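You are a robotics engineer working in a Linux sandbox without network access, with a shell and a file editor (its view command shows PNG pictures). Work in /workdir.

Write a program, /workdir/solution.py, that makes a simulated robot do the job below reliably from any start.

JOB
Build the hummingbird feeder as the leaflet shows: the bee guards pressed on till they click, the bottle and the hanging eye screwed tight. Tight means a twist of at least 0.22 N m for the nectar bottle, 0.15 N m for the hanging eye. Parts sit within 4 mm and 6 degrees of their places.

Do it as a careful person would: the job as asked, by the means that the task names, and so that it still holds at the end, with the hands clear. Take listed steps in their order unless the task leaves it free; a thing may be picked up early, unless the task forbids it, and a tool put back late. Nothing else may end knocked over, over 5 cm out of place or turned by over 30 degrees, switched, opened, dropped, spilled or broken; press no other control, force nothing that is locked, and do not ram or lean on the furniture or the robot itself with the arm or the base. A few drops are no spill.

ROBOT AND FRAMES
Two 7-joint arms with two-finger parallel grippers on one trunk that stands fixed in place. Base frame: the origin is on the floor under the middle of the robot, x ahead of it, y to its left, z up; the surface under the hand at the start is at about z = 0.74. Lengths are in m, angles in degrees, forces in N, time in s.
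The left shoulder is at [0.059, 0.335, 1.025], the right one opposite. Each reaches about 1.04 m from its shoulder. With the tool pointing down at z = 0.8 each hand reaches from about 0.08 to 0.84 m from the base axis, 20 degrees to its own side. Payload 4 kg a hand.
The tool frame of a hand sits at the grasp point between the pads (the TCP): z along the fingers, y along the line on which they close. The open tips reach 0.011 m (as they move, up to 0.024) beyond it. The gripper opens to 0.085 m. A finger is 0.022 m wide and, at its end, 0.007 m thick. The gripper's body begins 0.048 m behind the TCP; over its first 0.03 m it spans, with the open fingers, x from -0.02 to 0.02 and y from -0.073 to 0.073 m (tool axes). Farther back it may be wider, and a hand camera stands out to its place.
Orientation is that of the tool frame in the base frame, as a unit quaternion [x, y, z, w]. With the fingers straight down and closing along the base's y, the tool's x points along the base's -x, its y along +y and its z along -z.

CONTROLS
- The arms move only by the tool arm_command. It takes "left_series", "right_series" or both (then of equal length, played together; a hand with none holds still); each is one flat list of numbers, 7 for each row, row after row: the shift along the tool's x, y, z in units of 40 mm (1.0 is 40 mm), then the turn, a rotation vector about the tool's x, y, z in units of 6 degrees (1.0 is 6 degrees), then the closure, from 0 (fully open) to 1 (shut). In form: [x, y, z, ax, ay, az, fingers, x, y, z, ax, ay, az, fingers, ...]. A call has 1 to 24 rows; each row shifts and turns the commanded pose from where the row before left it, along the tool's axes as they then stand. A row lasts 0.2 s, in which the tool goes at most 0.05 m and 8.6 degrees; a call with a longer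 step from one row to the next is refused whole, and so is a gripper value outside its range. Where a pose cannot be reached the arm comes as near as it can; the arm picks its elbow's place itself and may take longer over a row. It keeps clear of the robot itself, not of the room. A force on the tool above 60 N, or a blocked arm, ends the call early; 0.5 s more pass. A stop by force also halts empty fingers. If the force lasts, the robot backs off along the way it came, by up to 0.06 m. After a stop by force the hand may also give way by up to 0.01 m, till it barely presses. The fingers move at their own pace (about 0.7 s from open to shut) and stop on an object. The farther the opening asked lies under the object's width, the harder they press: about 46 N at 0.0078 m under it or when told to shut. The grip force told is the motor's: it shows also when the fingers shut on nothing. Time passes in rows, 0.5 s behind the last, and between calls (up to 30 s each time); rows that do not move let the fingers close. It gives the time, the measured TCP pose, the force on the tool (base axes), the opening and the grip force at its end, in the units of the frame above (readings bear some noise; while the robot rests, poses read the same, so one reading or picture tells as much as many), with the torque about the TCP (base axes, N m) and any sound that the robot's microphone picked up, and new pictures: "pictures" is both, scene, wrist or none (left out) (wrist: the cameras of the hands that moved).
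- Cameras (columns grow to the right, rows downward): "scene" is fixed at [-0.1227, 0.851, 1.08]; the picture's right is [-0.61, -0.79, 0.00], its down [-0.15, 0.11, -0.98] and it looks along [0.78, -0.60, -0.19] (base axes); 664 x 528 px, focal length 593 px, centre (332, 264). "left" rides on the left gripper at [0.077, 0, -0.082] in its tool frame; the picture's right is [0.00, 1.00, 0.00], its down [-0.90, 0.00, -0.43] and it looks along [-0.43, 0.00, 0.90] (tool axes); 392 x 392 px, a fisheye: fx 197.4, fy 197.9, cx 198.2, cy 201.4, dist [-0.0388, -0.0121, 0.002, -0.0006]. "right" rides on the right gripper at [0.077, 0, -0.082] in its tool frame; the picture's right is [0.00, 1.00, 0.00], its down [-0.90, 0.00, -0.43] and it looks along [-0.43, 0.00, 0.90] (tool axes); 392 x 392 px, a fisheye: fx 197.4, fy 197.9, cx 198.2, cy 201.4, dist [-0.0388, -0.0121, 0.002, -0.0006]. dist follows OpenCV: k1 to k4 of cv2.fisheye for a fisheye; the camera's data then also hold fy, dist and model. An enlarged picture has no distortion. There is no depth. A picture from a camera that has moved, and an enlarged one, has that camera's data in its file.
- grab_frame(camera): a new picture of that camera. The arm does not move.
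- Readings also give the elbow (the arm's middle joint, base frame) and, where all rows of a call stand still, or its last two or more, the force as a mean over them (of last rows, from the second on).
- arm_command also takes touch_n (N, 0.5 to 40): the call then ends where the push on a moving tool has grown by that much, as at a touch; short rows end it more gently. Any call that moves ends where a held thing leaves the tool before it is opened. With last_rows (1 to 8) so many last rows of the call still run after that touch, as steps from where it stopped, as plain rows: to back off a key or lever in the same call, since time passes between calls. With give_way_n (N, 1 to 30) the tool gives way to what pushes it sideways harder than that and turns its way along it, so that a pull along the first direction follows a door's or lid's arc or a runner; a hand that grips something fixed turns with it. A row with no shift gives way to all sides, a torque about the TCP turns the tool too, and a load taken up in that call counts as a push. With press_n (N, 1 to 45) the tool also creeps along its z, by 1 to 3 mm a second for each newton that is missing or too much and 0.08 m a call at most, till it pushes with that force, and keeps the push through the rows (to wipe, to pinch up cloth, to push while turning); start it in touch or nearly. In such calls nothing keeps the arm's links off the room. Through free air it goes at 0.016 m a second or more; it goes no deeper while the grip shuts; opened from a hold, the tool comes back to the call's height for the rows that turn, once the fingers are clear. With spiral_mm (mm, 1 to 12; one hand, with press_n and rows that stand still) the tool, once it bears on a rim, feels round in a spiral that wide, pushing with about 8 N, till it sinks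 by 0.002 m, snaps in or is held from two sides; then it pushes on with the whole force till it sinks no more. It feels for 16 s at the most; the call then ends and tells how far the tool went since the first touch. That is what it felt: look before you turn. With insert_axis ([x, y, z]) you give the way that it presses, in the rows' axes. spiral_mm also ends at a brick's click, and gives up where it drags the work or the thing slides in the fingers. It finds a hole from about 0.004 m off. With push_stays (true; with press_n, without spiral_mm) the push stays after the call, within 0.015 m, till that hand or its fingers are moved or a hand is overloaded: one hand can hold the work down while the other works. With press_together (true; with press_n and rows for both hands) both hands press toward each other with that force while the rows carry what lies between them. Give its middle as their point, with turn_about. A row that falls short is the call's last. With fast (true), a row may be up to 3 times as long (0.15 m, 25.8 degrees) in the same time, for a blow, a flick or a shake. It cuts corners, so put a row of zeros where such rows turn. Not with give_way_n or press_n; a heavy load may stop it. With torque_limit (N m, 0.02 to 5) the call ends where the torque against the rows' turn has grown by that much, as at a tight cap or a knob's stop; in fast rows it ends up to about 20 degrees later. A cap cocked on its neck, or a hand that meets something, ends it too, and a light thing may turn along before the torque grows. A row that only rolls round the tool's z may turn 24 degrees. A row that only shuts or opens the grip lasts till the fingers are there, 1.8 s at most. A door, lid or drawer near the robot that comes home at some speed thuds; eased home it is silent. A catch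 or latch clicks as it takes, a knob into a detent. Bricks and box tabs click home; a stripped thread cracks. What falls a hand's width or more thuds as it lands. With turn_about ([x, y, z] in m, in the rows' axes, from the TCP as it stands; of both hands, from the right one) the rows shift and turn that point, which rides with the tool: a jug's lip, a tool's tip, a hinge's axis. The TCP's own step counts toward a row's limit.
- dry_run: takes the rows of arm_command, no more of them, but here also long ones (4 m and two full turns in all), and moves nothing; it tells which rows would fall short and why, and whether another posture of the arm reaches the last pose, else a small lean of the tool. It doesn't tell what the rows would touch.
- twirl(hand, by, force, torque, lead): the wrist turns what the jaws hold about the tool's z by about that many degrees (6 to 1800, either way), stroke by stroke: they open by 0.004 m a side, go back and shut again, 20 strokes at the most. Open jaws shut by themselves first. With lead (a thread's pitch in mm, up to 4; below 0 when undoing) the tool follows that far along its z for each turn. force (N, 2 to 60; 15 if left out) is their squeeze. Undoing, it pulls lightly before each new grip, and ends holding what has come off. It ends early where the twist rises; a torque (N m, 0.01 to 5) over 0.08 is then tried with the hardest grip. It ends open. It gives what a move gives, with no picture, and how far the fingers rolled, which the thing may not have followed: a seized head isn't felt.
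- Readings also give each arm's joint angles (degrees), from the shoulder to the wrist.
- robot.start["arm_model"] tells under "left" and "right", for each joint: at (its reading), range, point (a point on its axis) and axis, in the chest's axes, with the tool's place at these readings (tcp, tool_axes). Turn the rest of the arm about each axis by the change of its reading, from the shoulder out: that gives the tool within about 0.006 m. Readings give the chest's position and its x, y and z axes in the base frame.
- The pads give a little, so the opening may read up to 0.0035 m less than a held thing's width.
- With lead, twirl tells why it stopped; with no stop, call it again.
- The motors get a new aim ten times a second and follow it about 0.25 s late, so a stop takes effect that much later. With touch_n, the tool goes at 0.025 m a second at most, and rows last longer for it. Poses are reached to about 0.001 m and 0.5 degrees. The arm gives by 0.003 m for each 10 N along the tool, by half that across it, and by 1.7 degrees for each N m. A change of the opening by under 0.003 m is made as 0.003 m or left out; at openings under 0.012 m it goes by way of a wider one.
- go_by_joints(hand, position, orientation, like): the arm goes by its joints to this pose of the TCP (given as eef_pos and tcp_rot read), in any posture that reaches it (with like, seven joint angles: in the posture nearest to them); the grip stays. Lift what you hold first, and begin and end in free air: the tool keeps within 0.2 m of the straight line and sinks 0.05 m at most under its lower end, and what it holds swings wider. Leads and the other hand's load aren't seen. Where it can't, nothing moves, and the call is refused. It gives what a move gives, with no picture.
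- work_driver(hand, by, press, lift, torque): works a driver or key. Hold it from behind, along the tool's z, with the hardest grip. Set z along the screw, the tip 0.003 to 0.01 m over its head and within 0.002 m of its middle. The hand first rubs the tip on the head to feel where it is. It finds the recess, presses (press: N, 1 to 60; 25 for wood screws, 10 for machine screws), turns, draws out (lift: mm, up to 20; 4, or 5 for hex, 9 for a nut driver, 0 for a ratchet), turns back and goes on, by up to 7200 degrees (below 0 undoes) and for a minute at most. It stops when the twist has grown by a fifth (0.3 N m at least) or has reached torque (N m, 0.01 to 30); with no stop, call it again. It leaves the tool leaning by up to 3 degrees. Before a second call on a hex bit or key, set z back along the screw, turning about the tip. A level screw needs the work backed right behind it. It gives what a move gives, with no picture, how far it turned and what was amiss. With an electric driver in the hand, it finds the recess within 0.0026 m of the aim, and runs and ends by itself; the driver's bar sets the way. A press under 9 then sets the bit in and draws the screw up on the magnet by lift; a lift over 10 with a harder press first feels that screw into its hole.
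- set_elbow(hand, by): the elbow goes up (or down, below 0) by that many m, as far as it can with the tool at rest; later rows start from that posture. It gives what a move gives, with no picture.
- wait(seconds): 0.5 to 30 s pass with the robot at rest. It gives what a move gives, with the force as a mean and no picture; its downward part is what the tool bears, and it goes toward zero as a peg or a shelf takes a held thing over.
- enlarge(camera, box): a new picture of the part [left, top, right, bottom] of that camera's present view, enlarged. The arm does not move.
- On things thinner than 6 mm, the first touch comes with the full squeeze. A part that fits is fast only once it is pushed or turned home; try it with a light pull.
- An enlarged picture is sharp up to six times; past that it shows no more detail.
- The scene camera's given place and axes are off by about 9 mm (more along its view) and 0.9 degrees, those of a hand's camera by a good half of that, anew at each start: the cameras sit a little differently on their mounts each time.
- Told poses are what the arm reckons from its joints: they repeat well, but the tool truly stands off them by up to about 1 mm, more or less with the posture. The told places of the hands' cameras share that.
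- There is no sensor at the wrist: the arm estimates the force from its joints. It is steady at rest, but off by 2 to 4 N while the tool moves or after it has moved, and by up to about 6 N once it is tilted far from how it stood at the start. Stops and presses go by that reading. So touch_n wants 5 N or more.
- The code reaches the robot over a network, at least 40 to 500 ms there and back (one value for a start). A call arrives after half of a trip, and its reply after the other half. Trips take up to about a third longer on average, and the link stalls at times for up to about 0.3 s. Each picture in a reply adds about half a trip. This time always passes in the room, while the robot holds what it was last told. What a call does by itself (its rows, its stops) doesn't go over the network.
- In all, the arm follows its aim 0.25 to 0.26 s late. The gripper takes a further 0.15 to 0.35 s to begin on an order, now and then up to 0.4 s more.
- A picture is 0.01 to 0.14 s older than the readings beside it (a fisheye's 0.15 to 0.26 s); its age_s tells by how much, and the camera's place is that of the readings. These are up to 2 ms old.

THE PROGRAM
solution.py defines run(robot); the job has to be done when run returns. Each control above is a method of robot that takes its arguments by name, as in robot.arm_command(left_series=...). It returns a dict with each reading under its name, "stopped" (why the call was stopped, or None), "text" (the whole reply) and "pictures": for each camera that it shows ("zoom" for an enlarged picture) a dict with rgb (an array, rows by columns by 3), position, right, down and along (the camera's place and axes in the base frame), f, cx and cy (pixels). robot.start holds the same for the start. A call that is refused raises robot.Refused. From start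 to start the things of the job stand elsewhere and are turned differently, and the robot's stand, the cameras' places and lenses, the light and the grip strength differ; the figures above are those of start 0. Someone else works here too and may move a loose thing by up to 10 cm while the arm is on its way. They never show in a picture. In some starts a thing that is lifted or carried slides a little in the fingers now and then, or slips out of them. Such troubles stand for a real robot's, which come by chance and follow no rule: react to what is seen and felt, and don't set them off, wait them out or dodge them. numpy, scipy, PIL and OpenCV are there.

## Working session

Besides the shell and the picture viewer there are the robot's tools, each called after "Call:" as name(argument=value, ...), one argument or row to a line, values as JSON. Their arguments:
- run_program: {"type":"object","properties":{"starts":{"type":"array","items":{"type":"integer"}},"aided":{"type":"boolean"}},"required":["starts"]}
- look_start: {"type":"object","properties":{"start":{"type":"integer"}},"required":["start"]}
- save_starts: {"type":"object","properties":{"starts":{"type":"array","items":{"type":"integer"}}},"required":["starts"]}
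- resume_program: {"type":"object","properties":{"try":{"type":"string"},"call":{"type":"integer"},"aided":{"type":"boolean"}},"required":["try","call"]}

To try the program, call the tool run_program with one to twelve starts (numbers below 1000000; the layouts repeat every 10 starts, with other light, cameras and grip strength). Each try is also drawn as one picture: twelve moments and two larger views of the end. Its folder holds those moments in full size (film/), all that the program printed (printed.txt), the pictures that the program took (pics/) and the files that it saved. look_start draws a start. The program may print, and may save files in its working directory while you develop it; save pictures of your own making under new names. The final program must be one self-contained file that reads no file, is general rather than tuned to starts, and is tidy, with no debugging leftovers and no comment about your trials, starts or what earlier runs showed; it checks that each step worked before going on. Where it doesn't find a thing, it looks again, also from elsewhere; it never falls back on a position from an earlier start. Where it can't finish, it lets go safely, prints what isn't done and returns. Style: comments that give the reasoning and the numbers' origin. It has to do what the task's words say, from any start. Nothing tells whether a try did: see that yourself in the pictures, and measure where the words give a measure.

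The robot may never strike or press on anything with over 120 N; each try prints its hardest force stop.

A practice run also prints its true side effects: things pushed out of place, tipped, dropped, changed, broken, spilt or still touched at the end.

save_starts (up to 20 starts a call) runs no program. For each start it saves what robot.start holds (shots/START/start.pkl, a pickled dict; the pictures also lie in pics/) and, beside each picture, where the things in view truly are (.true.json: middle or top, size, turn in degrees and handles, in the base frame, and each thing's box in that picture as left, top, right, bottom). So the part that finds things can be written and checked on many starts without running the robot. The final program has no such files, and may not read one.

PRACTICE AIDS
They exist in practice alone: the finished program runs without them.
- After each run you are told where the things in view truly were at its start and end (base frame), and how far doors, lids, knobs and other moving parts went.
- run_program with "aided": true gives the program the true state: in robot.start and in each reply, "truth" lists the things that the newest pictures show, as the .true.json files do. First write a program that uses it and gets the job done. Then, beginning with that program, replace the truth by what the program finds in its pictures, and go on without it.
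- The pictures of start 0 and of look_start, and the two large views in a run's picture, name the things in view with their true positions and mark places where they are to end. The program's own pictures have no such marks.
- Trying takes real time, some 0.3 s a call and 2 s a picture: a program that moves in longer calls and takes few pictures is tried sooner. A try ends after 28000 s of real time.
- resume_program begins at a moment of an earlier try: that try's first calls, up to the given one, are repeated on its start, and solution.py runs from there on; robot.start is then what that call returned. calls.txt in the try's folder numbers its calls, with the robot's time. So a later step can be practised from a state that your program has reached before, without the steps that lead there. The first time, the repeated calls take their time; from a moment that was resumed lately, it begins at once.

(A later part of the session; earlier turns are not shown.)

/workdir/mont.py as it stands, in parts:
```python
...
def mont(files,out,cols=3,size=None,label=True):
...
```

```bash
cd /workdir && for s in 41 44 46 47; do echo == $s; awk '/hover guard/{f=1} f' runs/011_start$s/log.txt | grep -E "lower|push|spiral|sank|top press|^\{" | sed -E "s/T=\[[^]]*\]//; s/q7=[-0-9.]*//; s/'size': \[[^]]*\],//g; s/'name': //g; s/the force on the tool changed by as much as was asked.*(lies on the row's way|was)//" | cut -c1-330; done
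```

```text
== 41
[195.1] lower l p=[0.5789,0.2244,0.821] e=[0.0,0.0,0.0] [0.0,0.0,0.0] F=[-1.9,0.4,0.9]  w=0.0156 gf=32.7  stopped in row 4 (left hand):  asked; the commanded pose now lies on the row's line, as far along as the tool got"]
  sank 0.0058
[196.0] push l p=[0.5793,0.2245,0.8212] e=[0.4,0.1,4.2] [0.1,-0.3,0.0] F=[-3.6,1.1,7.6]  w=0.0156 gf=32.4   
[196.8] push l p=[0.5793,0.2241,0.8152] e=[0.4,-0.3,2.2] [0.1,-0.1,-0.1] F=[-0.5,0.6,2.6]  w=0.0152 gf=32.6   
[197.7] push l p=[0.5795,0.224,0.8148] e=[0.6,-0.4,5.8] [0.1,-0.4,-0.1] F=[-4.1,1.6,11.2]  w=0.0152 gf=33.1   
[198.5] push l p=[0.58,0.2242,0.8141] e=[1.1,-0.1,9.1] [-0.0,-0.6,-0.1] F=[-4.0,0.7,16.5]  w=0.0152 gf=32.7   
[199.4] push l p=[0.5801,0.224,0.8136] e=[1.2,-0.3,12.6] [0.2,-0.9,-0.2] F=[-6.4,1.9,22.6]  w=0.0152 gf=32.8   
[200.3] push l p=[0.5807,0.2236,0.8106] e=[1.9,-0.7,13.6] [0.1,-1.0,-0.2] F=[-4.8,2.6,22.9]  w=0.0152 gf=32.1   ['heard: snap']
  sank 0.0162
{'bee guard', 'centre': [0.585, 0.223, 0.792],  'yaw': -52.0, 'tilt': 0, 'foot_top_z': [0.785, 0.8]} {'feeder base', 'centre': [0.628, 0.237, 0.767],  'yaw': 0.0, 'tilt': 0, 'foot_top_z': [0.74, 0.794]}
[206.8] top press l p=[0.5811,0.2239,0.8243] e=[0.0,0.0,0.0] [0.0,0.0,0.0] F=[-2.4,-0.5,5.1]  w=0.0 gf=23.1  stopped in row 8 (left hand):  asked; the commanded pose now lies on the row's line, as far along as the tool got"]
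{'bee guard', 'centre': [0.586, 0.222, 0.792],  'yaw': -51.0, 'tilt': 0, 'foot_top_z': [0.785, 0.8]} {'feeder base', 'centre': [0.63, 0.236, 0.767],  'yaw': 0.0, 'tilt': 0, 'foot_top_z': [0.74, 0.794]}
[221.9] lower l p=[0.5962,0.2759,0.8198] e=[0.0,0.0,0.0] [0.0,0.0,0.0] F=[-1.6,-0.4,1.9]  w=0.0152 gf=32.7  stopped in row 4 (left hand):  asked; the commanded pose now lies on the row's line, as far along as the tool got"]
  sank 0.0069
[239.6] spiral l p=[0.5946,0.279,0.8122] e=[0.0,0.0,0.0] [0.0,0.0,0.0] F=[-1.8,-3.4,11.2]  w=0.0152 gf=32.8   ['the left tool went since the first touch: [-0.0011, 0.0038, -0.0001]']
  sank 0.0145
{'bee guard', 'centre': [0.602, 0.278, 0.793],  'yaw': -158.0, 'tilt': 0, 'foot_top_z': [0.786, 0.801]} {'feeder base', 'centre': [0.632, 0.243, 0.767],  'yaw': 5.0, 'tilt': 0, 'foot_top_z': [0.74, 0.794]}
[257.2] lower l p=[0.6293,0.1984,0.8199] e=[0.0,0.0,0.0] [0.0,0.0,0.0] F=[-1.0,-1.4,2.2]  w=0.0152 gf=33.4  stopped in row 3 (left hand):  asked; the commanded pose now lies on the row's line, as far along as the tool got"]
  sank 0.0067
[264.7] spiral l p=[0.6283,0.1933,0.8144] e=[0.0,0.0,0.0] [0.0,0.0,0.0] F=[-2.3,0.3,2.3]  w=0.0152 gf=33.1  stopped in row 1 (left hand): it sank and bears again, or is held from two sides; the commanded pose is now the measured one ['the left tool went since the first touch: [-0.0011, -0.0051, -0.0054]', 'stopped in row 1 (left
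  sank 0.0122
{'bee guard', 'centre': [0.598, 0.225, 0.792],  'yaw': -43.0, 'tilt': 0, 'foot_top_z': [0.785, 0.8]} {'feeder base', 'centre': [0.639, 0.245, 0.767],  'yaw': 8.0, 'tilt': 0, 'foot_top_z': [0.74, 0.794]}
[272.9] top press l p=[0.5917,0.2266,0.825] e=[0.0,0.0,0.0] [0.0,0.0,0.0] F=[-2.4,-0.4,6.0]  w=0.0 gf=22.9  stopped in row 8 (left hand):  asked; the commanded pose now lies on the row's line, as far along as the tool got"]
{'bee guard', 'centre': [0.598, 0.225, 0.792],  'yaw': -43.0, 'tilt': 0, 'foot_top_z': [0.785, 0.8]} {'feeder base', 'centre': [0.64, 0.245, 0.767],  'yaw': 8.0, 'tilt': 0, 'foot_top_z': [0.74, 0.794]}
== 44
[214.5] lower l p=[0.708,0.25,0.8129] e=[0.0,0.0,0.0] [0.0,0.0,0.0] F=[0.8,1.0,2.5]  w=0.0151 gf=39.0  stopped in row 5 (left hand):  asked; the commanded pose now lies on the row's line, as far along as the tool got"]
  sank 0.0116
[215.3] push l p=[0.7088,0.2501,0.8127] e=[0.8,0.1,3.8] [-0.1,-0.1,-0.0] F=[-1.4,1.4,7.8]  w=0.0151 gf=39.4   
[216.2] push l p=[0.7089,0.2501,0.8126] e=[0.9,0.1,7.7] [-0.1,-0.1,-0.0] F=[-4.0,1.6,13.2]  w=0.0151 gf=38.8   
[217.1] push l p=[0.7093,0.2501,0.8126] e=[1.3,0.0,11.7] [-0.1,-0.1,-0.0] F=[-6.0,2.0,18.4]  w=0.0151 gf=39.2   
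[218.0] push l p=[0.7095,0.2502,0.8125] e=[1.5,0.1,15.6] [-0.1,-0.4,-0.0] F=[-6.7,1.2,23.4]  w=0.0151 gf=38.5   
[218.8] push l p=[0.7102,0.2502,0.8112] e=[2.2,0.1,18.3] [-0.2,-0.6,-0.0] F=[-8.6,1.4,27.4]  w=0.0151 gf=38.3   ['heard: snap']
  sank 0.0133
{'bee guard', 'centre': [0.71, 0.25, 0.792],  'yaw': 140.0, 'tilt': 0, 'foot_top_z': [0.785, 0.8]} {'feeder base', 'centre': [0.755, 0.242, 0.767],  'yaw': 43.0, 'tilt': 0, 'foot_top_z': [0.74, 0.794]}
[226.2] top press l p=[0.7119,0.2502,0.8231] e=[0.0,0.0,0.0] [0.0,0.0,0.0] F=[-1.0,0.9,4.8]  w=0.0 gf=28.9  stopped in row 9 (left hand):  asked; the commanded pose now lies on the row's line, as far along as the tool got"]
{'bee guard', 'centre': [0.711, 0.25, 0.792],  'yaw': 140.0, 'tilt': 0, 'foot_top_z': [0.785, 0.8]} {'feeder base', 'centre': [0.756, 0.242, 0.767],  'yaw': 43.0, 'tilt': 0, 'foot_top_z': [0.74, 0.794]}
[238.9] lower l p=[0.7275,0.2026,0.8196] e=[0.0,0.0,0.0] [0.0,0.0,0.0] F=[-1.1,0.6,1.3]  w=0.0157 gf=39.3  stopped in row 3 (left hand):  asked; the commanded pose now lies on the row's line, as far along as the tool got"]
  sank 0.0071
[256.6] spiral l p=[0.731,0.2042,0.8136] e=[0.0,0.0,0.0] [0.0,0.0,0.0] F=[-3.5,3.9,7.9]  w=0.0157 gf=38.9   ['the left tool went since the first touch: [0.0033, 0.0011, 0.0]']
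  sank 0.0131
{'bee guard', 'centre': [0.739, 0.202, 0.793],  'yaw': 174.0, 'tilt': 0, 'foot_top_z': [0.786, 0.801]} {'feeder base', 'centre': [0.76, 0.243, 0.767],  'yaw': 44.0, 'tilt': 0, 'foot_top_z': [0.74, 0.794]}
[273.3] lower l p=[0.7485,0.2883,0.82] e=[0.0,0.0,0.0] [0.0,0.0,0.0] F=[-0.5,0.3,1.2]  w=0.0151 gf=38.8  stopped in row 3 (left hand):  asked; the commanded pose now lies on the row's line, as far along as the tool got"]
  sank 0.0068
[280.9] spiral l p=[0.7476,0.2834,0.8148] e=[0.0,0.0,0.0] [0.0,0.0,0.0] F=[-0.7,0.9,0.5]  w=0.0151 gf=38.7  stopped in row 1 (left hand): it sank and bears again, or is held from two sides; the commanded pose is now the measured one ['the left tool went since the first touch: [-0.0016, -0.0052, -0.0051]', 'stopped in row 1 (left
  sank 0.012
{'bee guard', 'centre': [0.744, 0.278, 0.778],  'yaw': -52.0, 'tilt': 91, 'foot_top_z': [0.768, 0.787]} {'feeder base', 'centre': [0.767, 0.246, 0.767],  'yaw': 41.0, 'tilt': 0, 'foot_top_z': [0.74, 0.794]}
[289.3] top press l p=[0.7414,0.2764,0.8097] e=[2.6,-2.0,20.0] [-0.3,-0.6,-0.1] F=[-8.5,-0.3,24.9]  w=0.0 gf=28.9   
{'bee guard', 'centre': [0.744, 0.279, 0.778],  'yaw': -68.0, 'tilt': 91, 'foot_top_z': [0.769, 0.786]} {'feeder base', 'centre': [0.767, 0.246, 0.767],  'yaw': 41.0, 'tilt': 0, 'foot_top_z': [0.74, 0.794]}
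== 46
[224.8] lower l p=[0.6393,0.1722,0.8184] e=[0.0,0.0,0.0] [0.0,0.0,0.0] F=[-2.8,1.5,0.3]  w=0.0153 gf=39.2  stopped in row 3 (left hand):  asked; the commanded pose now lies on the row's line, as far along as the tool got"]
  sank 0.0065
[225.7] push l p=[0.6394,0.1722,0.8184] e=[0.1,-0.0,4.0] [-0.0,-0.1,-0.0] F=[-4.7,2.2,6.0]  w=0.0153 gf=40.0   
[226.6] push l p=[0.6395,0.1722,0.8183] e=[0.3,-0.1,7.9] [-0.0,-0.1,-0.0] F=[-7.1,3.1,12.1]  w=0.0153 gf=39.2   
[227.5] push l p=[0.6396,0.1721,0.8183] e=[0.4,-0.2,11.9] [-0.0,-0.2,-0.0] F=[-9.2,3.8,18.1]  w=0.0153 gf=39.3   
[228.4] push l p=[0.6417,0.1716,0.818] e=[2.6,-0.7,15.6] [-0.2,-0.7,0.1] F=[-7.5,3.6,23.0]  w=0.0153 gf=39.8   
[229.2] push l p=[0.6423,0.1715,0.8103] e=[3.2,-0.9,11.9] [-0.2,-0.7,0.1] F=[-4.5,2.3,17.0]  w=0.0153 gf=39.4   
[230.2] push l p=[0.6422,0.1715,0.8092] e=[3.2,-0.9,14.8] [-0.2,-0.8,-0.0] F=[-4.4,2.3,21.0]  w=0.0153 gf=39.9   
[231.1] push l p=[0.6423,0.1713,0.8083] e=[3.3,-1.1,17.9] [-0.2,-0.9,0.1] F=[-6.5,3.1,26.3]  w=0.0153 gf=39.5   
[231.9] push l p=[0.6425,0.1712,0.8082] e=[3.6,-1.3,21.8] [-0.2,-0.9,-0.0] F=[-8.9,3.9,32.6]  w=0.0153 gf=39.8   
[232.9] push l p=[0.6428,0.1711,0.8081] e=[3.9,-1.4,25.7] [-0.2,-0.9,-0.0] F=[-11.3,3.8,38.8]  w=0.0153 gf=39.7   
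  sank 0.0168
{'bee guard', 'centre': [0.611, 0.187, 0.748],  'yaw': 73.0, 'tilt': 155, 'foot_top_z': [0.737, 0.76]} {'feeder base', 'centre': [0.675, 0.136, 0.767],  'yaw': 5.0, 'tilt': 0, 'foot_top_z': [0.74, 0.794]}
[240.6] top press l p=[0.6113,0.1882,0.7885] e=[0.7,1.1,0.8] [-0.1,0.1,0.2] F=[-1.6,0.4,0.2]  w=0.0 gf=32.1   
{'bee guard', 'centre': [0.611, 0.187, 0.748],  'yaw': 73.0, 'tilt': 155, 'foot_top_z': [0.737, 0.76]} {'feeder base', 'centre': [0.675, 0.136, 0.767],  'yaw': 5.0, 'tilt': 0, 'foot_top_z': [0.74, 0.794]}
[254.1] lower l p=[0.6269,0.1204,0.8159] e=[0.0,0.0,0.0] [0.0,0.0,0.0] F=[-1.4,1.3,1.9]  w=0.0155 gf=40.0  stopped in row 5 (left hand):  asked; the commanded pose now lies on the row's line, as far along as the tool got"]
  sank 0.0108
[271.4] spiral l p=[0.6304,0.1228,0.8156] e=[0.0,0.0,0.0] [0.0,0.0,0.0] F=[-3.2,3.7,7.2]  w=0.0155 gf=39.2   ['the left tool went since the first touch: [0.0035, 0.0025, -0.0001]']
  sank 0.0111
{'bee guard', 'centre': [0.637, 0.12, 0.793],  'yaw': -140.0, 'tilt': 0, 'foot_top_z': [0.786, 0.801]} {'feeder base', 'centre': [0.679, 0.137, 0.767],  'yaw': 4.0, 'tilt': 0, 'foot_top_z': [0.74, 0.794]}
[286.7] lower l p=[0.7006,0.1763,0.8206] e=[0.0,0.0,0.0] [0.0,0.0,0.0] F=[-1.2,1.4,0.7]  w=0.0153 gf=39.6  stopped in row 3 (left hand):  asked; the commanded pose now lies on the row's line, as far along as the tool got"]
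  sank 0.0059
[291.2] spiral l p=[0.7019,0.1776,0.8123] e=[0.0,0.0,0.0] [0.0,0.0,0.0] F=[-1.6,2.4,0.9]  w=0.0153 gf=39.5  stopped in row 1 (left hand): it sank and bears again, or is held from two sides; the commanded pose is now the measured one ['the left tool went since the first touch: [0.0007, 0.0016, -0.0082]', 'stopped in row 1 (left h
  sank 0.0142
{'bee guard', 'centre': [0.703, 0.177, 0.793],  'yaw': -153.0, 'tilt': 0, 'foot_top_z': [0.786, 0.801]} {'feeder base', 'centre': [0.678, 0.139, 0.767],  'yaw': 3.0, 'tilt': 0, 'foot_top_z': [0.74, 0.794]}
[299.0] top press l p=[0.7039,0.1772,0.8241] e=[0.0,0.0,0.0] [0.0,0.0,0.0] F=[-2.2,2.1,3.6]  w=0.0 gf=29.6  stopped in row 9 (left hand):  asked; the commanded pose now lies on the row's line, as far along as the tool got"]
{'bee guard', 'centre': [0.707, 0.176, 0.792],  'yaw': -154.0, 'tilt': 0, 'foot_top_z': [0.785, 0.8]} {'feeder base', 'centre': [0.681, 0.138, 0.767],  'yaw': 2.0, 'tilt': 0, 'foot_top_z': [0.74, 0.794]}
== 47
[248.4] lower l p=[0.7096,0.164,0.8185] e=[0.0,0.0,0.0] [0.0,0.0,0.0] F=[0.5,0.9,-0.3]  w=0.0156 gf=35.8  stopped in row 4 (left hand):  asked; the commanded pose now lies on the row's line, as far along as the tool got"]
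  sank 0.006
[249.5] push l p=[0.7098,0.164,0.819] e=[0.2,0.0,4.5] [-0.1,0.0,-0.0] F=[-1.3,1.3,4.8]  w=0.0156 gf=35.3   
[250.5] push l p=[0.7098,0.164,0.819] e=[0.2,0.0,8.5] [-0.1,-0.1,-0.0] F=[-3.0,1.9,10.1]  w=0.0156 gf=35.4   
[251.5] push l p=[0.7109,0.1638,0.818] e=[1.3,-0.2,11.5] [-0.1,-0.2,-0.0] F=[-2.4,2.3,14.3]  w=0.0156 gf=35.7   
[252.5] push l p=[0.7108,0.164,0.8102] e=[1.2,0.0,7.7] [-0.2,-0.3,-0.0] F=[-2.6,1.7,8.3]  w=0.0151 gf=35.6   
[253.6] push l p=[0.7108,0.164,0.8102] e=[1.2,0.0,11.7] [-0.2,-0.3,-0.0] F=[-4.4,1.8,13.2]  w=0.0151 gf=35.8   
[254.6] push l p=[0.711,0.164,0.8102] e=[1.4,0.0,15.7] [-0.3,-0.4,-0.0] F=[-6.9,2.3,18.6]  w=0.0151 gf=35.9   
[255.6] push l p=[0.7112,0.164,0.8101] e=[1.5,0.0,19.6] [-0.3,-0.5,-0.0] F=[-8.7,2.9,23.8]  w=0.0151 gf=36.0   ['heard: snap']
  sank 0.0144
{'bee guard', 'centre': [0.711, 0.164, 0.792],  'yaw': -87.0, 'tilt': 0, 'foot_top_z': [0.785, 0.8]} {'feeder base', 'centre': [0.751, 0.142, 0.767],  'yaw': 25.0, 'tilt': 0, 'foot_top_z': [0.74, 0.794]}
[263.6] top press l p=[0.7128,0.1639,0.8232] e=[0.0,0.0,0.0] [0.0,0.0,0.0] F=[-0.5,1.5,1.9]  w=0.0 gf=26.1  stopped in row 9 (left hand):  asked; the commanded pose now lies on the row's line, as far along as the tool got"]
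{'bee guard', 'centre': [0.713, 0.164, 0.792],  'yaw': -87.0, 'tilt': 0, 'foot_top_z': [0.785, 0.8]} {'feeder base', 'centre': [0.754, 0.141, 0.767],  'yaw': 25.0, 'tilt': 0, 'foot_top_z': [0.74, 0.794]}
[279.4] lower l p=[0.7149,0.111,0.8222] e=[0.0,0.0,0.0] [0.0,0.0,0.0] F=[0.6,-0.2,0.8]  w=0.0156 gf=35.4  stopped in row 3 (left hand):  asked; the commanded pose now lies on the row's line, as far along as the tool got"]
  sank 0.0045
[289.3] spiral l p=[0.7172,0.1109,0.8099] e=[0.0,0.0,0.0] [0.0,0.0,0.0] F=[-0.5,0.4,2.6]  w=0.0156 gf=35.7  stopped in row 1 (left hand): it sank and bears again, or is held from two sides; the commanded pose is now the measured one ['the left tool went since the first touch: [0.0022, 0.0, -0.0123]', 'stopped in row 1 (left hand
  sank 0.0168
{'bee guard', 'centre': [0.744, 0.088, 0.778],  'yaw': 25.0, 'tilt': 90, 'foot_top_z': [0.767, 0.788]} {'feeder base', 'centre': [0.749, 0.142, 0.767],  'yaw': 24.0, 'tilt': 0, 'foot_top_z': [0.74, 0.794]}
[307.1] lower l p=[0.7555,0.1874,0.8209] e=[0.0,0.0,0.0] [0.0,0.0,0.0] F=[-0.9,-0.3,0.8]  w=0.0151 gf=36.2  stopped in row 4 (left hand):  asked; the commanded pose now lies on the row's line, as far along as the tool got"]
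  sank 0.0056
[310.7] spiral l p=[0.7553,0.1866,0.8141] e=[0.0,0.0,0.0] [0.0,0.0,0.0] F=[0.0,1.3,0.5]  w=0.0151 gf=35.3  stopped in row 1 (left hand): it sank and bears again, or is held from two sides; the commanded pose is now the measured one ['the left tool went since the first touch: [-0.0005, -0.0007, -0.0067]', 'stopped in row 1 (left 
  sank 0.0124
{'bee guard', 'centre': [0.759, 0.186, 0.793],  'yaw': 159.0, 'tilt': 0, 'foot_top_z': [0.786, 0.801]} {'feeder base', 'centre': [0.749, 0.141, 0.767],  'yaw': 24.0, 'tilt': 0, 'foot_top_z': [0.74, 0.794]}
[318.8] top press l p=[0.7597,0.1864,0.8243] e=[0.0,0.0,0.0] [0.0,0.0,0.0] F=[-1.1,1.1,4.1]  w=0.0 gf=26.1  stopped in row 9 (left hand):  asked; the commanded pose now lies on the row's line, as far along as the tool got"]
{'bee guard', 'centre': [0.763, 0.185, 0.792],  'yaw': 158.0, 'tilt': 0, 'foot_top_z': [0.785, 0.8]} {'feeder base', 'centre': [0.753, 0.14, 0.767],  'yaw': 23.0, 'tilt': 0, 'foot_top_z': [0.74, 0.794]}
```

```bash
cd /workdir && for s in 40 41 44 47 49; do stat -c '%y %n' runs/011_start$s/001*.png runs/011_start$s/log.txt; done; ls runs/011_start44/*.png | xargs -d '\n' -n1 basename | tr '\n' ' '; python3 - <<'EOF'
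import glob,mont
F=sorted(glob.glob('runs/011_start44/0*.png'))
mont.mont([f for f in F if 'sv_' not in f][:35],'/tmp/m1.png',7,250)
mont.mont([f for f in F if 'sv_' not in f][35:70],'/tmp/m2.png',7,250)
EOF
```

```text
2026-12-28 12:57:38.472432600 +0000 runs/011_start40/001_sv_fish.png
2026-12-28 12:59:43.920426967 +0000 runs/011_start40/log.txt
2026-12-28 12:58:39.040429880 +0000 runs/011_start41/001_sv_fish.png
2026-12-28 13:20:22.608371339 +0000 runs/011_start41/log.txt
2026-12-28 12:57:39.132432571 +0000 runs/011_start44/001_sv_fish.png
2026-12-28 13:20:43.992370378 +0000 runs/011_start44/log.txt
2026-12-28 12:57:40.076432528 +0000 runs/011_start47/001_sv_fish.png
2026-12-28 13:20:35.140370776 +0000 runs/011_start47/log.txt
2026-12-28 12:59:42.360427037 +0000 runs/011_start49/001_sv_fish.png
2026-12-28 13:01:17.712422755 +0000 runs/011_start49/log.txt
001_sv_fish.png 002_sv_tile.png 003_sv_tile.png 004_sv_tile.png 005_sv_tile.png 006_cal.png 007_cal.png 008_cal.png 009_cal.png 010_top ant moat.png 011_wide ant moat.png 012_top bee guard.png 013_wide bee guard.png 014_sv_fish.png 015_sv_tile.png 016_sv_tile.png 017_sv_tile.png 018_sv_tile.png 019_sv_fish.png 020_sv_tile.png 021_sv_tile.png 022_sv_tile.png 023_sv_tile.png 024_cal.png 025_cal.png 026_cal.png 027_cal.png 028_top hanging eye.png 029_wide hanging eye.png 030_top nectar bottle.png 031_wide nectar bottle.png 032_top gasket.png 033_wide gasket.png 034_top bee guard.png 035_wide bee guard.png 036_top base.png 037_top ring.png 038_perch ring_hover.png 039_perch ring_grip.png 040_ring_held.png 041_ring_scene.png 042_ring_over.png 043_ring_scene.png 044_ring_on.png 045_all.png 046_gasket_hover.png 047_gasket_held.png 048_gasket_over.png 049_gasket_on.png 050_all.png 051_all.png 052_flower_hover.png 053_flower_grip.png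 054_flower_before.png 055_flower_over.png 056_flower_on.png 057_all.png 058_flower_hover.png 059_flower_grip.png 060_flower_before.png 061_flower_over.png 062_flower_on.png 063_all.png 064_flower_hover.png 065_flower_grip.png 066_flower_before.png 067_flower_over.png 068_flower_on.png 069_all.png 070_guard_hover.png 071_guard_grip.png 072_guard_before.png 073_guard_over.png 074_guard_on.png 075_guard_on2.png 076_all.png 077_guard_hover.png 078_guard_grip.png 079_guard_before.png 080_guard_over.png 081_guard_on.png 082_all.png 083_guard_hover.png 084_guard_grip.png 085_guard_before.png 086_guard_over.png 087_guard_on.png 088_guard_on2.png 089_top feeder.png film.png 
```

View /tmp/m1.png

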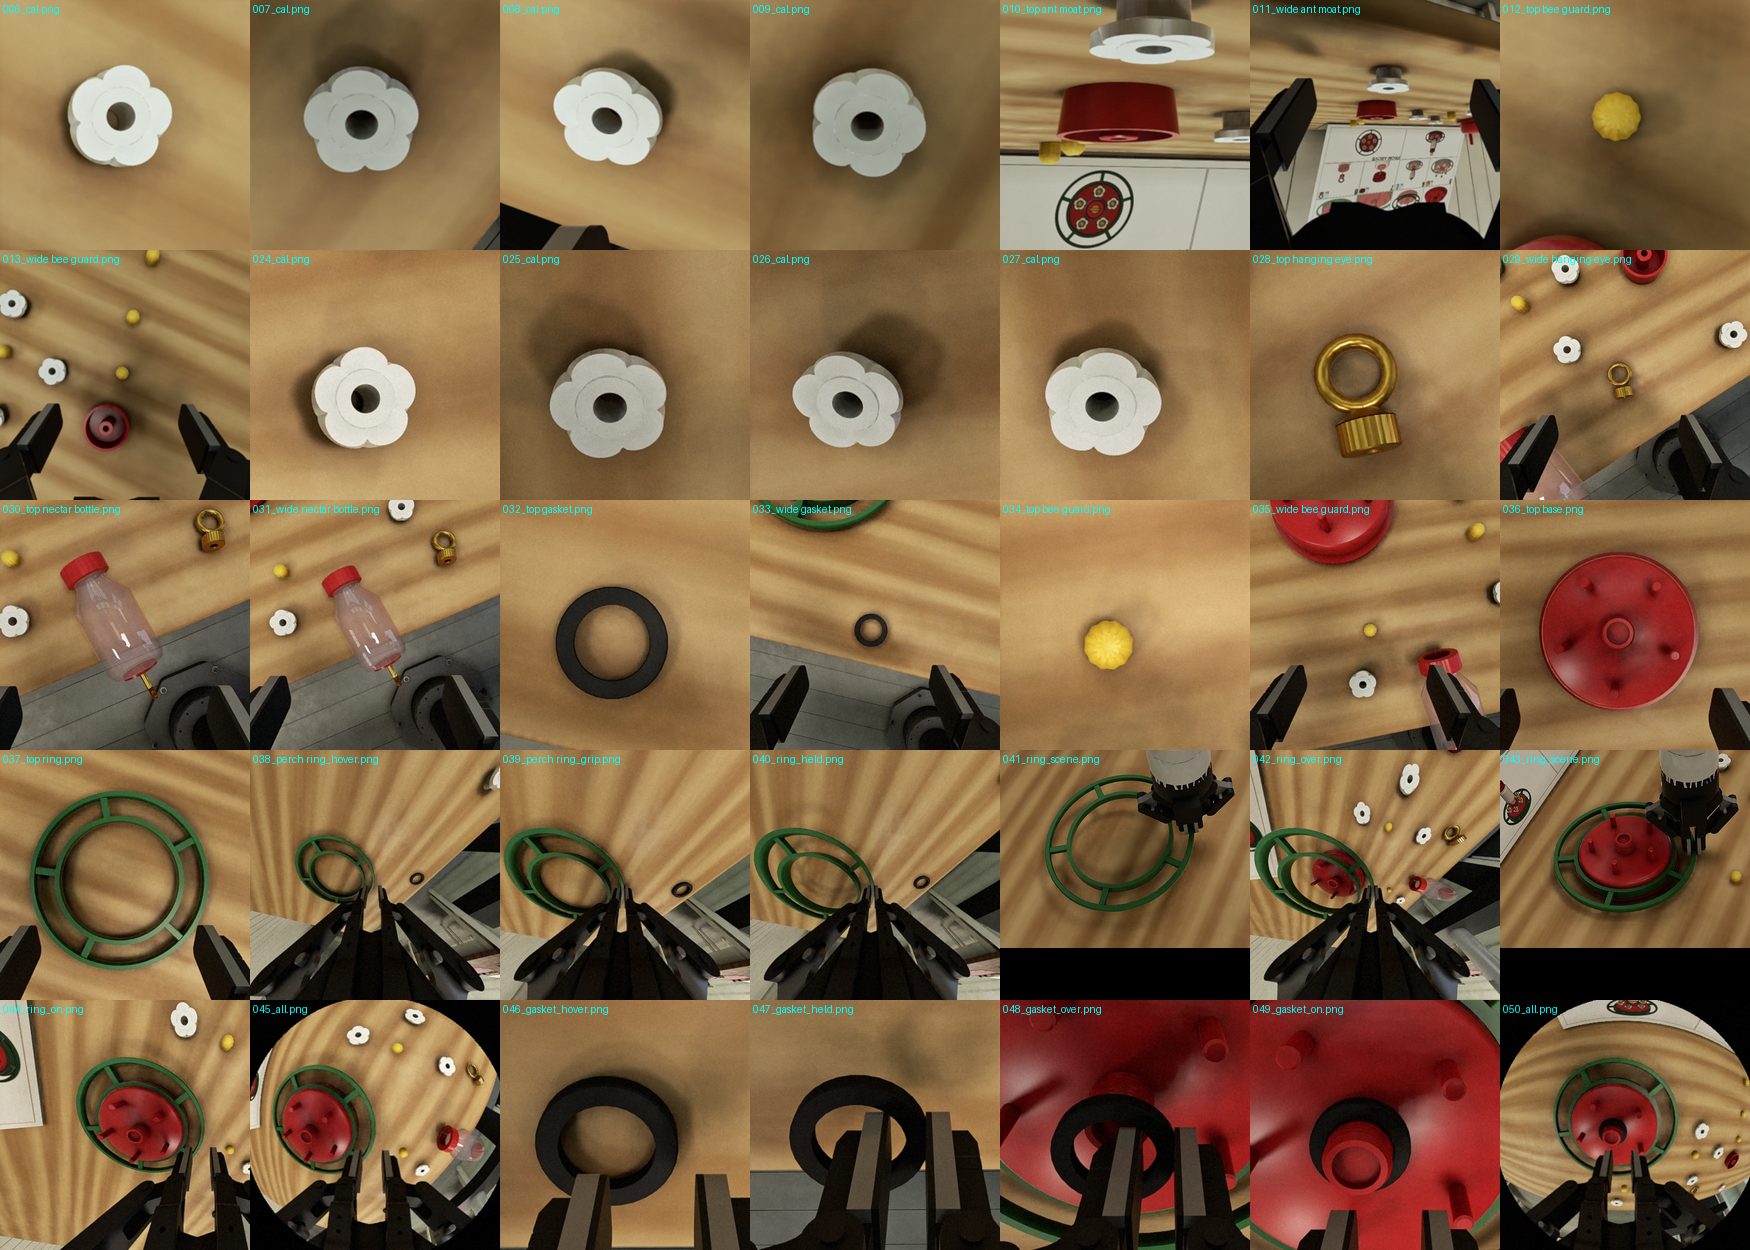

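View /tmp/m2.png

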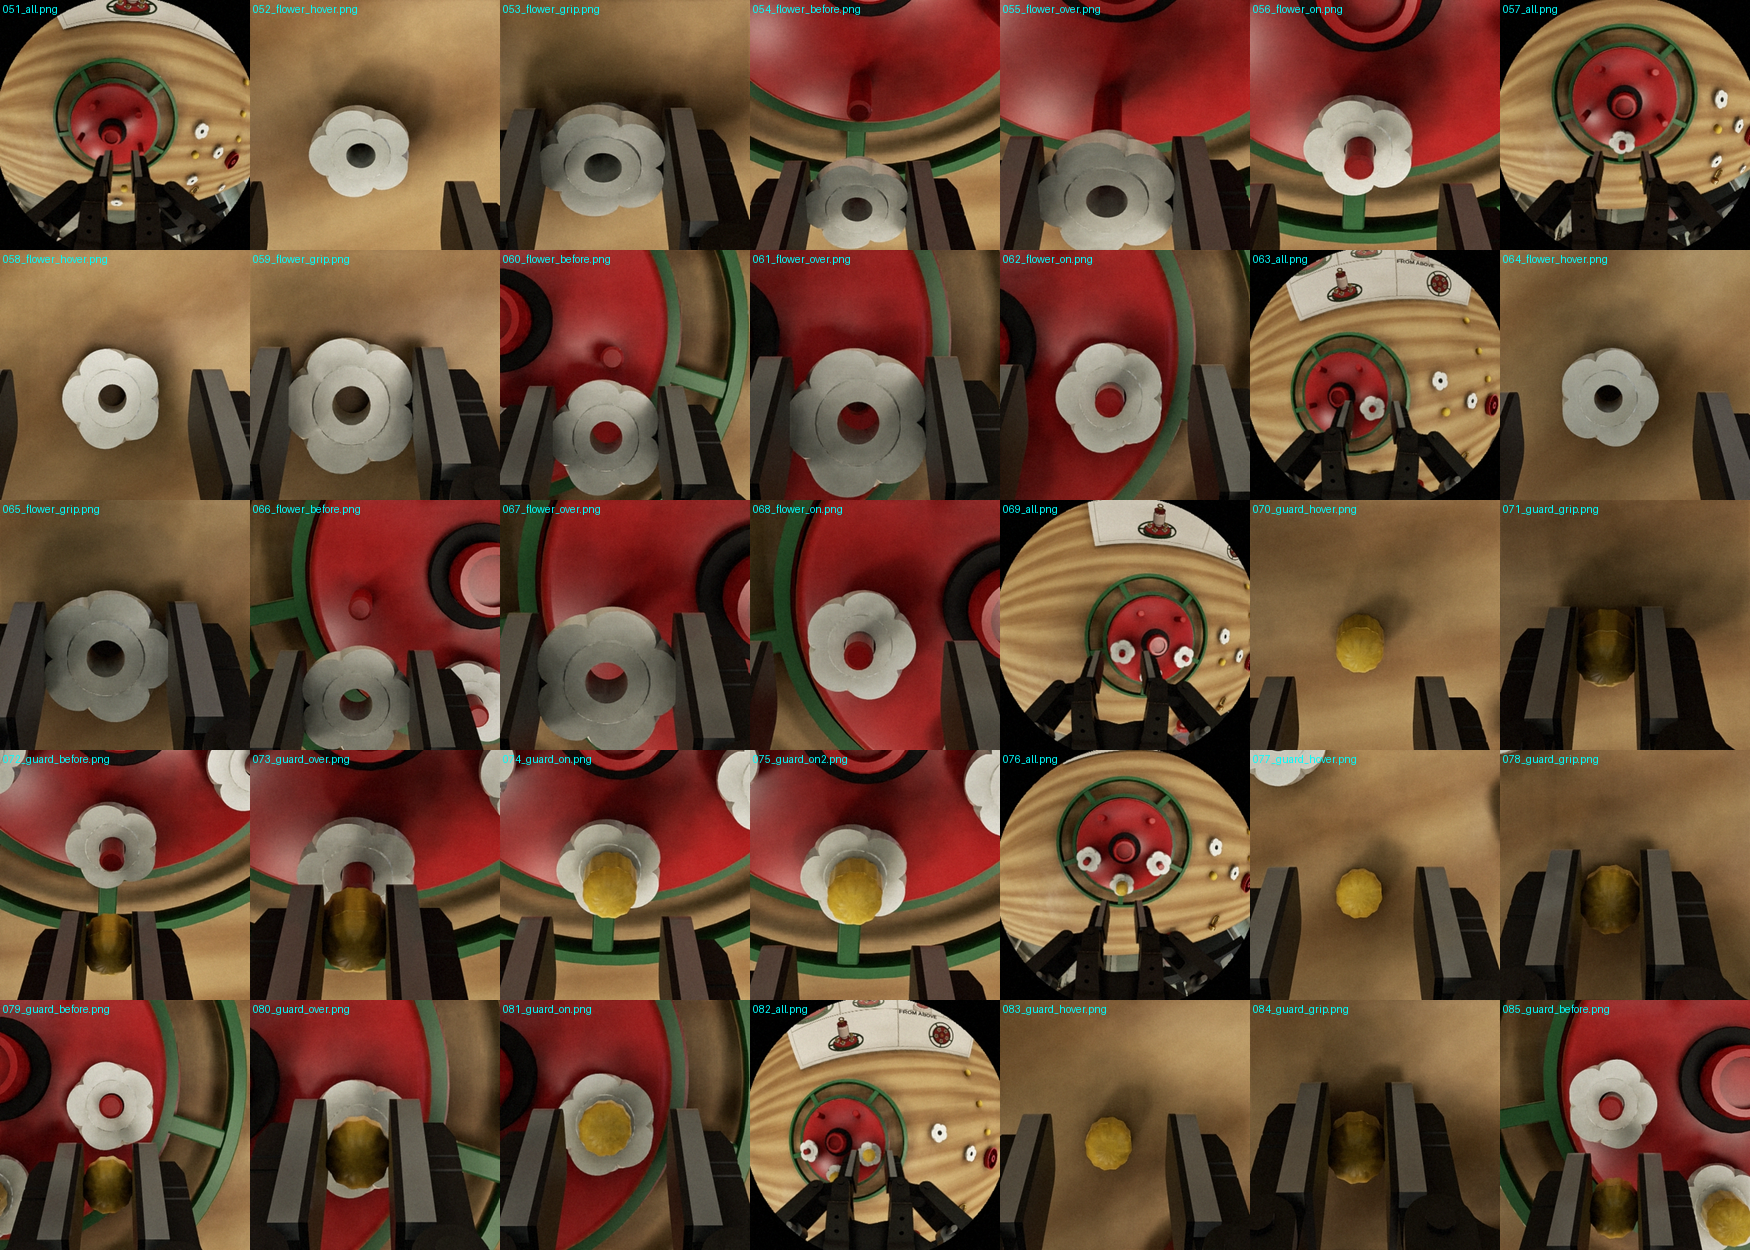

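```bash
cd /workdir && cat > dev/data.py <<'EOF'
import glob,pickle,numpy as np
from PIL import Image
from scipy.spatial.transform import Rotation as Rot
def load(f):
    d=pickle.load(open(f[:-4]+'.pkl','rb'));d['pic']['rgb']=np.array(Image.open(f).convert('RGB'));d['file']=f
    h=d['hand']
    if h in('left','right'):
        r=d['read'];d['p']=np.array(r[h+'_eef_pos']);d['R']=Rot.from_quat(r[h+'_tcp_rot']).as_matrix();d['w']=r[h+'_opening']
    return d
def files(run,pat='*'): return sorted(glob.glob(f'runs/{run}/0*{pat}*.png'))
EOF
python3 - <<'EOF'
import sys;sys.path.insert(0,'dev')
from data import *
import cv2
rows=[]
for s in range(40,50):
    F=files(f'011_start{s}','sv_tile');ims=[load(f)['pic']['rgb'] for f in F]
    big=np.vstack(ims[:4]);L=np.log(cv2.GaussianBlur(big.astype(np.float32),(0,0),0.8)+4)
    a=L[...,0]-L[...,1];b=L[...,1]-L[...,2];l=L.mean(2)
    wood=(b>0.35)&(a>0.1)&(a<0.6)
    print(s,'wood a %.2f b %.2f l %.2f'%(np.median(a[wood]),np.median(b[wood]),np.median(l[wood])),np.percentile(a[wood],[2,98]).round(2),np.percentile(b[wood],[2,98]).round(2),np.percentile(l[wood],[2,98]).round(2), {k:v for k,v in load(F[0])['pic'].items() if k in('f','cx','cy')})
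print({k:v for k,v in load(files('011_start44','sv_fish')[0])['pic'].items() if k!='rgb'})
# scatter for chosen pictures
sel=[files('011_start44',p)[i] for p,i in [('wide hanging',0),('top hanging',0),('top nectar',0),('guard_before',0),('guard_before',1),('flower_before',0),('gasket_over',0)]]+[files('011_start46',p)[i] for p,i in [('guard_before',0),('guard_grip',1),('top hanging',0)]]
out=[]
for f in sel:
    im=load(f)['pic']['rgb'];L=np.log(cv2.GaussianBlur(im.astype(np.float32),(0,0),0.8)+4)
    a=L[...,0]-L[...,1];b=L[...,1]-L[...,2]
    S=np.full((392,392,3),128,np.uint8)
    for t in np.arange(-0.5,2.6,0.5): 
        k=int((t+0.7)*120);S[:,k]=100 if t else 0;S[391-k,:]=100 if t else 0
    S[np.clip(391-((b+0.7)*120).astype(int),0,391),np.clip(((a+0.7)*120).astype(int),0,391)]=im
    g=lambda x,lo,hi:np.repeat((np.clip((x-lo)/(hi-lo),0,1)*255).astype(np.uint8)[...,None],3,2)
    out.append(cv2.resize(np.vstack([im,S,g(b,-0.2,2.0),g(a,-0.5,1.5)]),None,fx=0.5,fy=0.5,interpolation=cv2.INTER_AREA))
Image.fromarray(np.hstack(out)).save('/tmp/m1.png')
EOF
```

```text
40 wood a 0.21 b 0.47 l 4.82 [0.15 0.31] [0.38 0.58] [4.46 5.09] {'f': 450.6, 'cx': 358.7, 'cy': 249.9}
41 wood a 0.23 b 0.47 l 4.78 [0.17 0.31] [0.39 0.58] [4.43 5.  ] {'f': 450.6, 'cx': 358.7, 'cy': 249.9}
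42 wood a 0.21 b 0.51 l 4.64 [0.16 0.28] [0.43 0.65] [4.28 4.88] {'f': 450.6, 'cx': 358.7, 'cy': 249.9}
43 wood a 0.19 b 0.48 l 4.71 [0.14 0.28] [0.39 0.61] [4.29 5.01] {'f': 450.6, 'cx': 358.7, 'cy': 249.9}
44 wood a 0.21 b 0.45 l 4.78 [0.14 0.29] [0.37 0.57] [4.41 4.99] {'f': 450.6, 'cx': 358.7, 'cy': 249.9}
45 wood a 0.20 b 0.47 l 4.88 [0.14 0.28] [0.38 0.58] [4.46 5.1 ] {'f': 450.6, 'cx': 358.7, 'cy': 249.9}
46 wood a 0.21 b 0.48 l 4.74 [0.16 0.3 ] [0.4  0.61] [4.28 4.98] {'f': 450.6, 'cx': 358.7, 'cy': 249.9}
47 wood a 0.18 b 0.45 l 4.80 [0.12 0.26] [0.37 0.57] [4.36 5.  ] {'f': 450.6, 'cx': 358.7, 'cy': 249.9}
48 wood a 0.21 b 0.52 l 4.73 [0.15 0.29] [0.44 0.66] [4.28 4.99] {'f': 450.6, 'cx': 358.7, 'cy': 249.9}
49 wood a 0.20 b 0.50 l 4.71 [0.15 0.28] [0.41 0.62] [4.33 4.91] {'f': 450.6, 'cx': 358.7, 'cy': 249.9}
{'position': array([ 0.5357, -0.1992,  1.1465]), 'right': array([ 2.0e-04, -1.0e+00,  2.5e-03]), 'down': array([-1.0e+00, -2.0e-04,  7.9e-03]), 'along': array([-0.0079, -0.0024, -1.    ]), 'f': 197.4, 'cx': 198.2, 'cy': 201.4, 'fy': 197.9, 'dist': array([-0.0388, -0.0121,  0.002 , -0.0006]), 'model': 'fisheye', 'age_s': 0.193}
```

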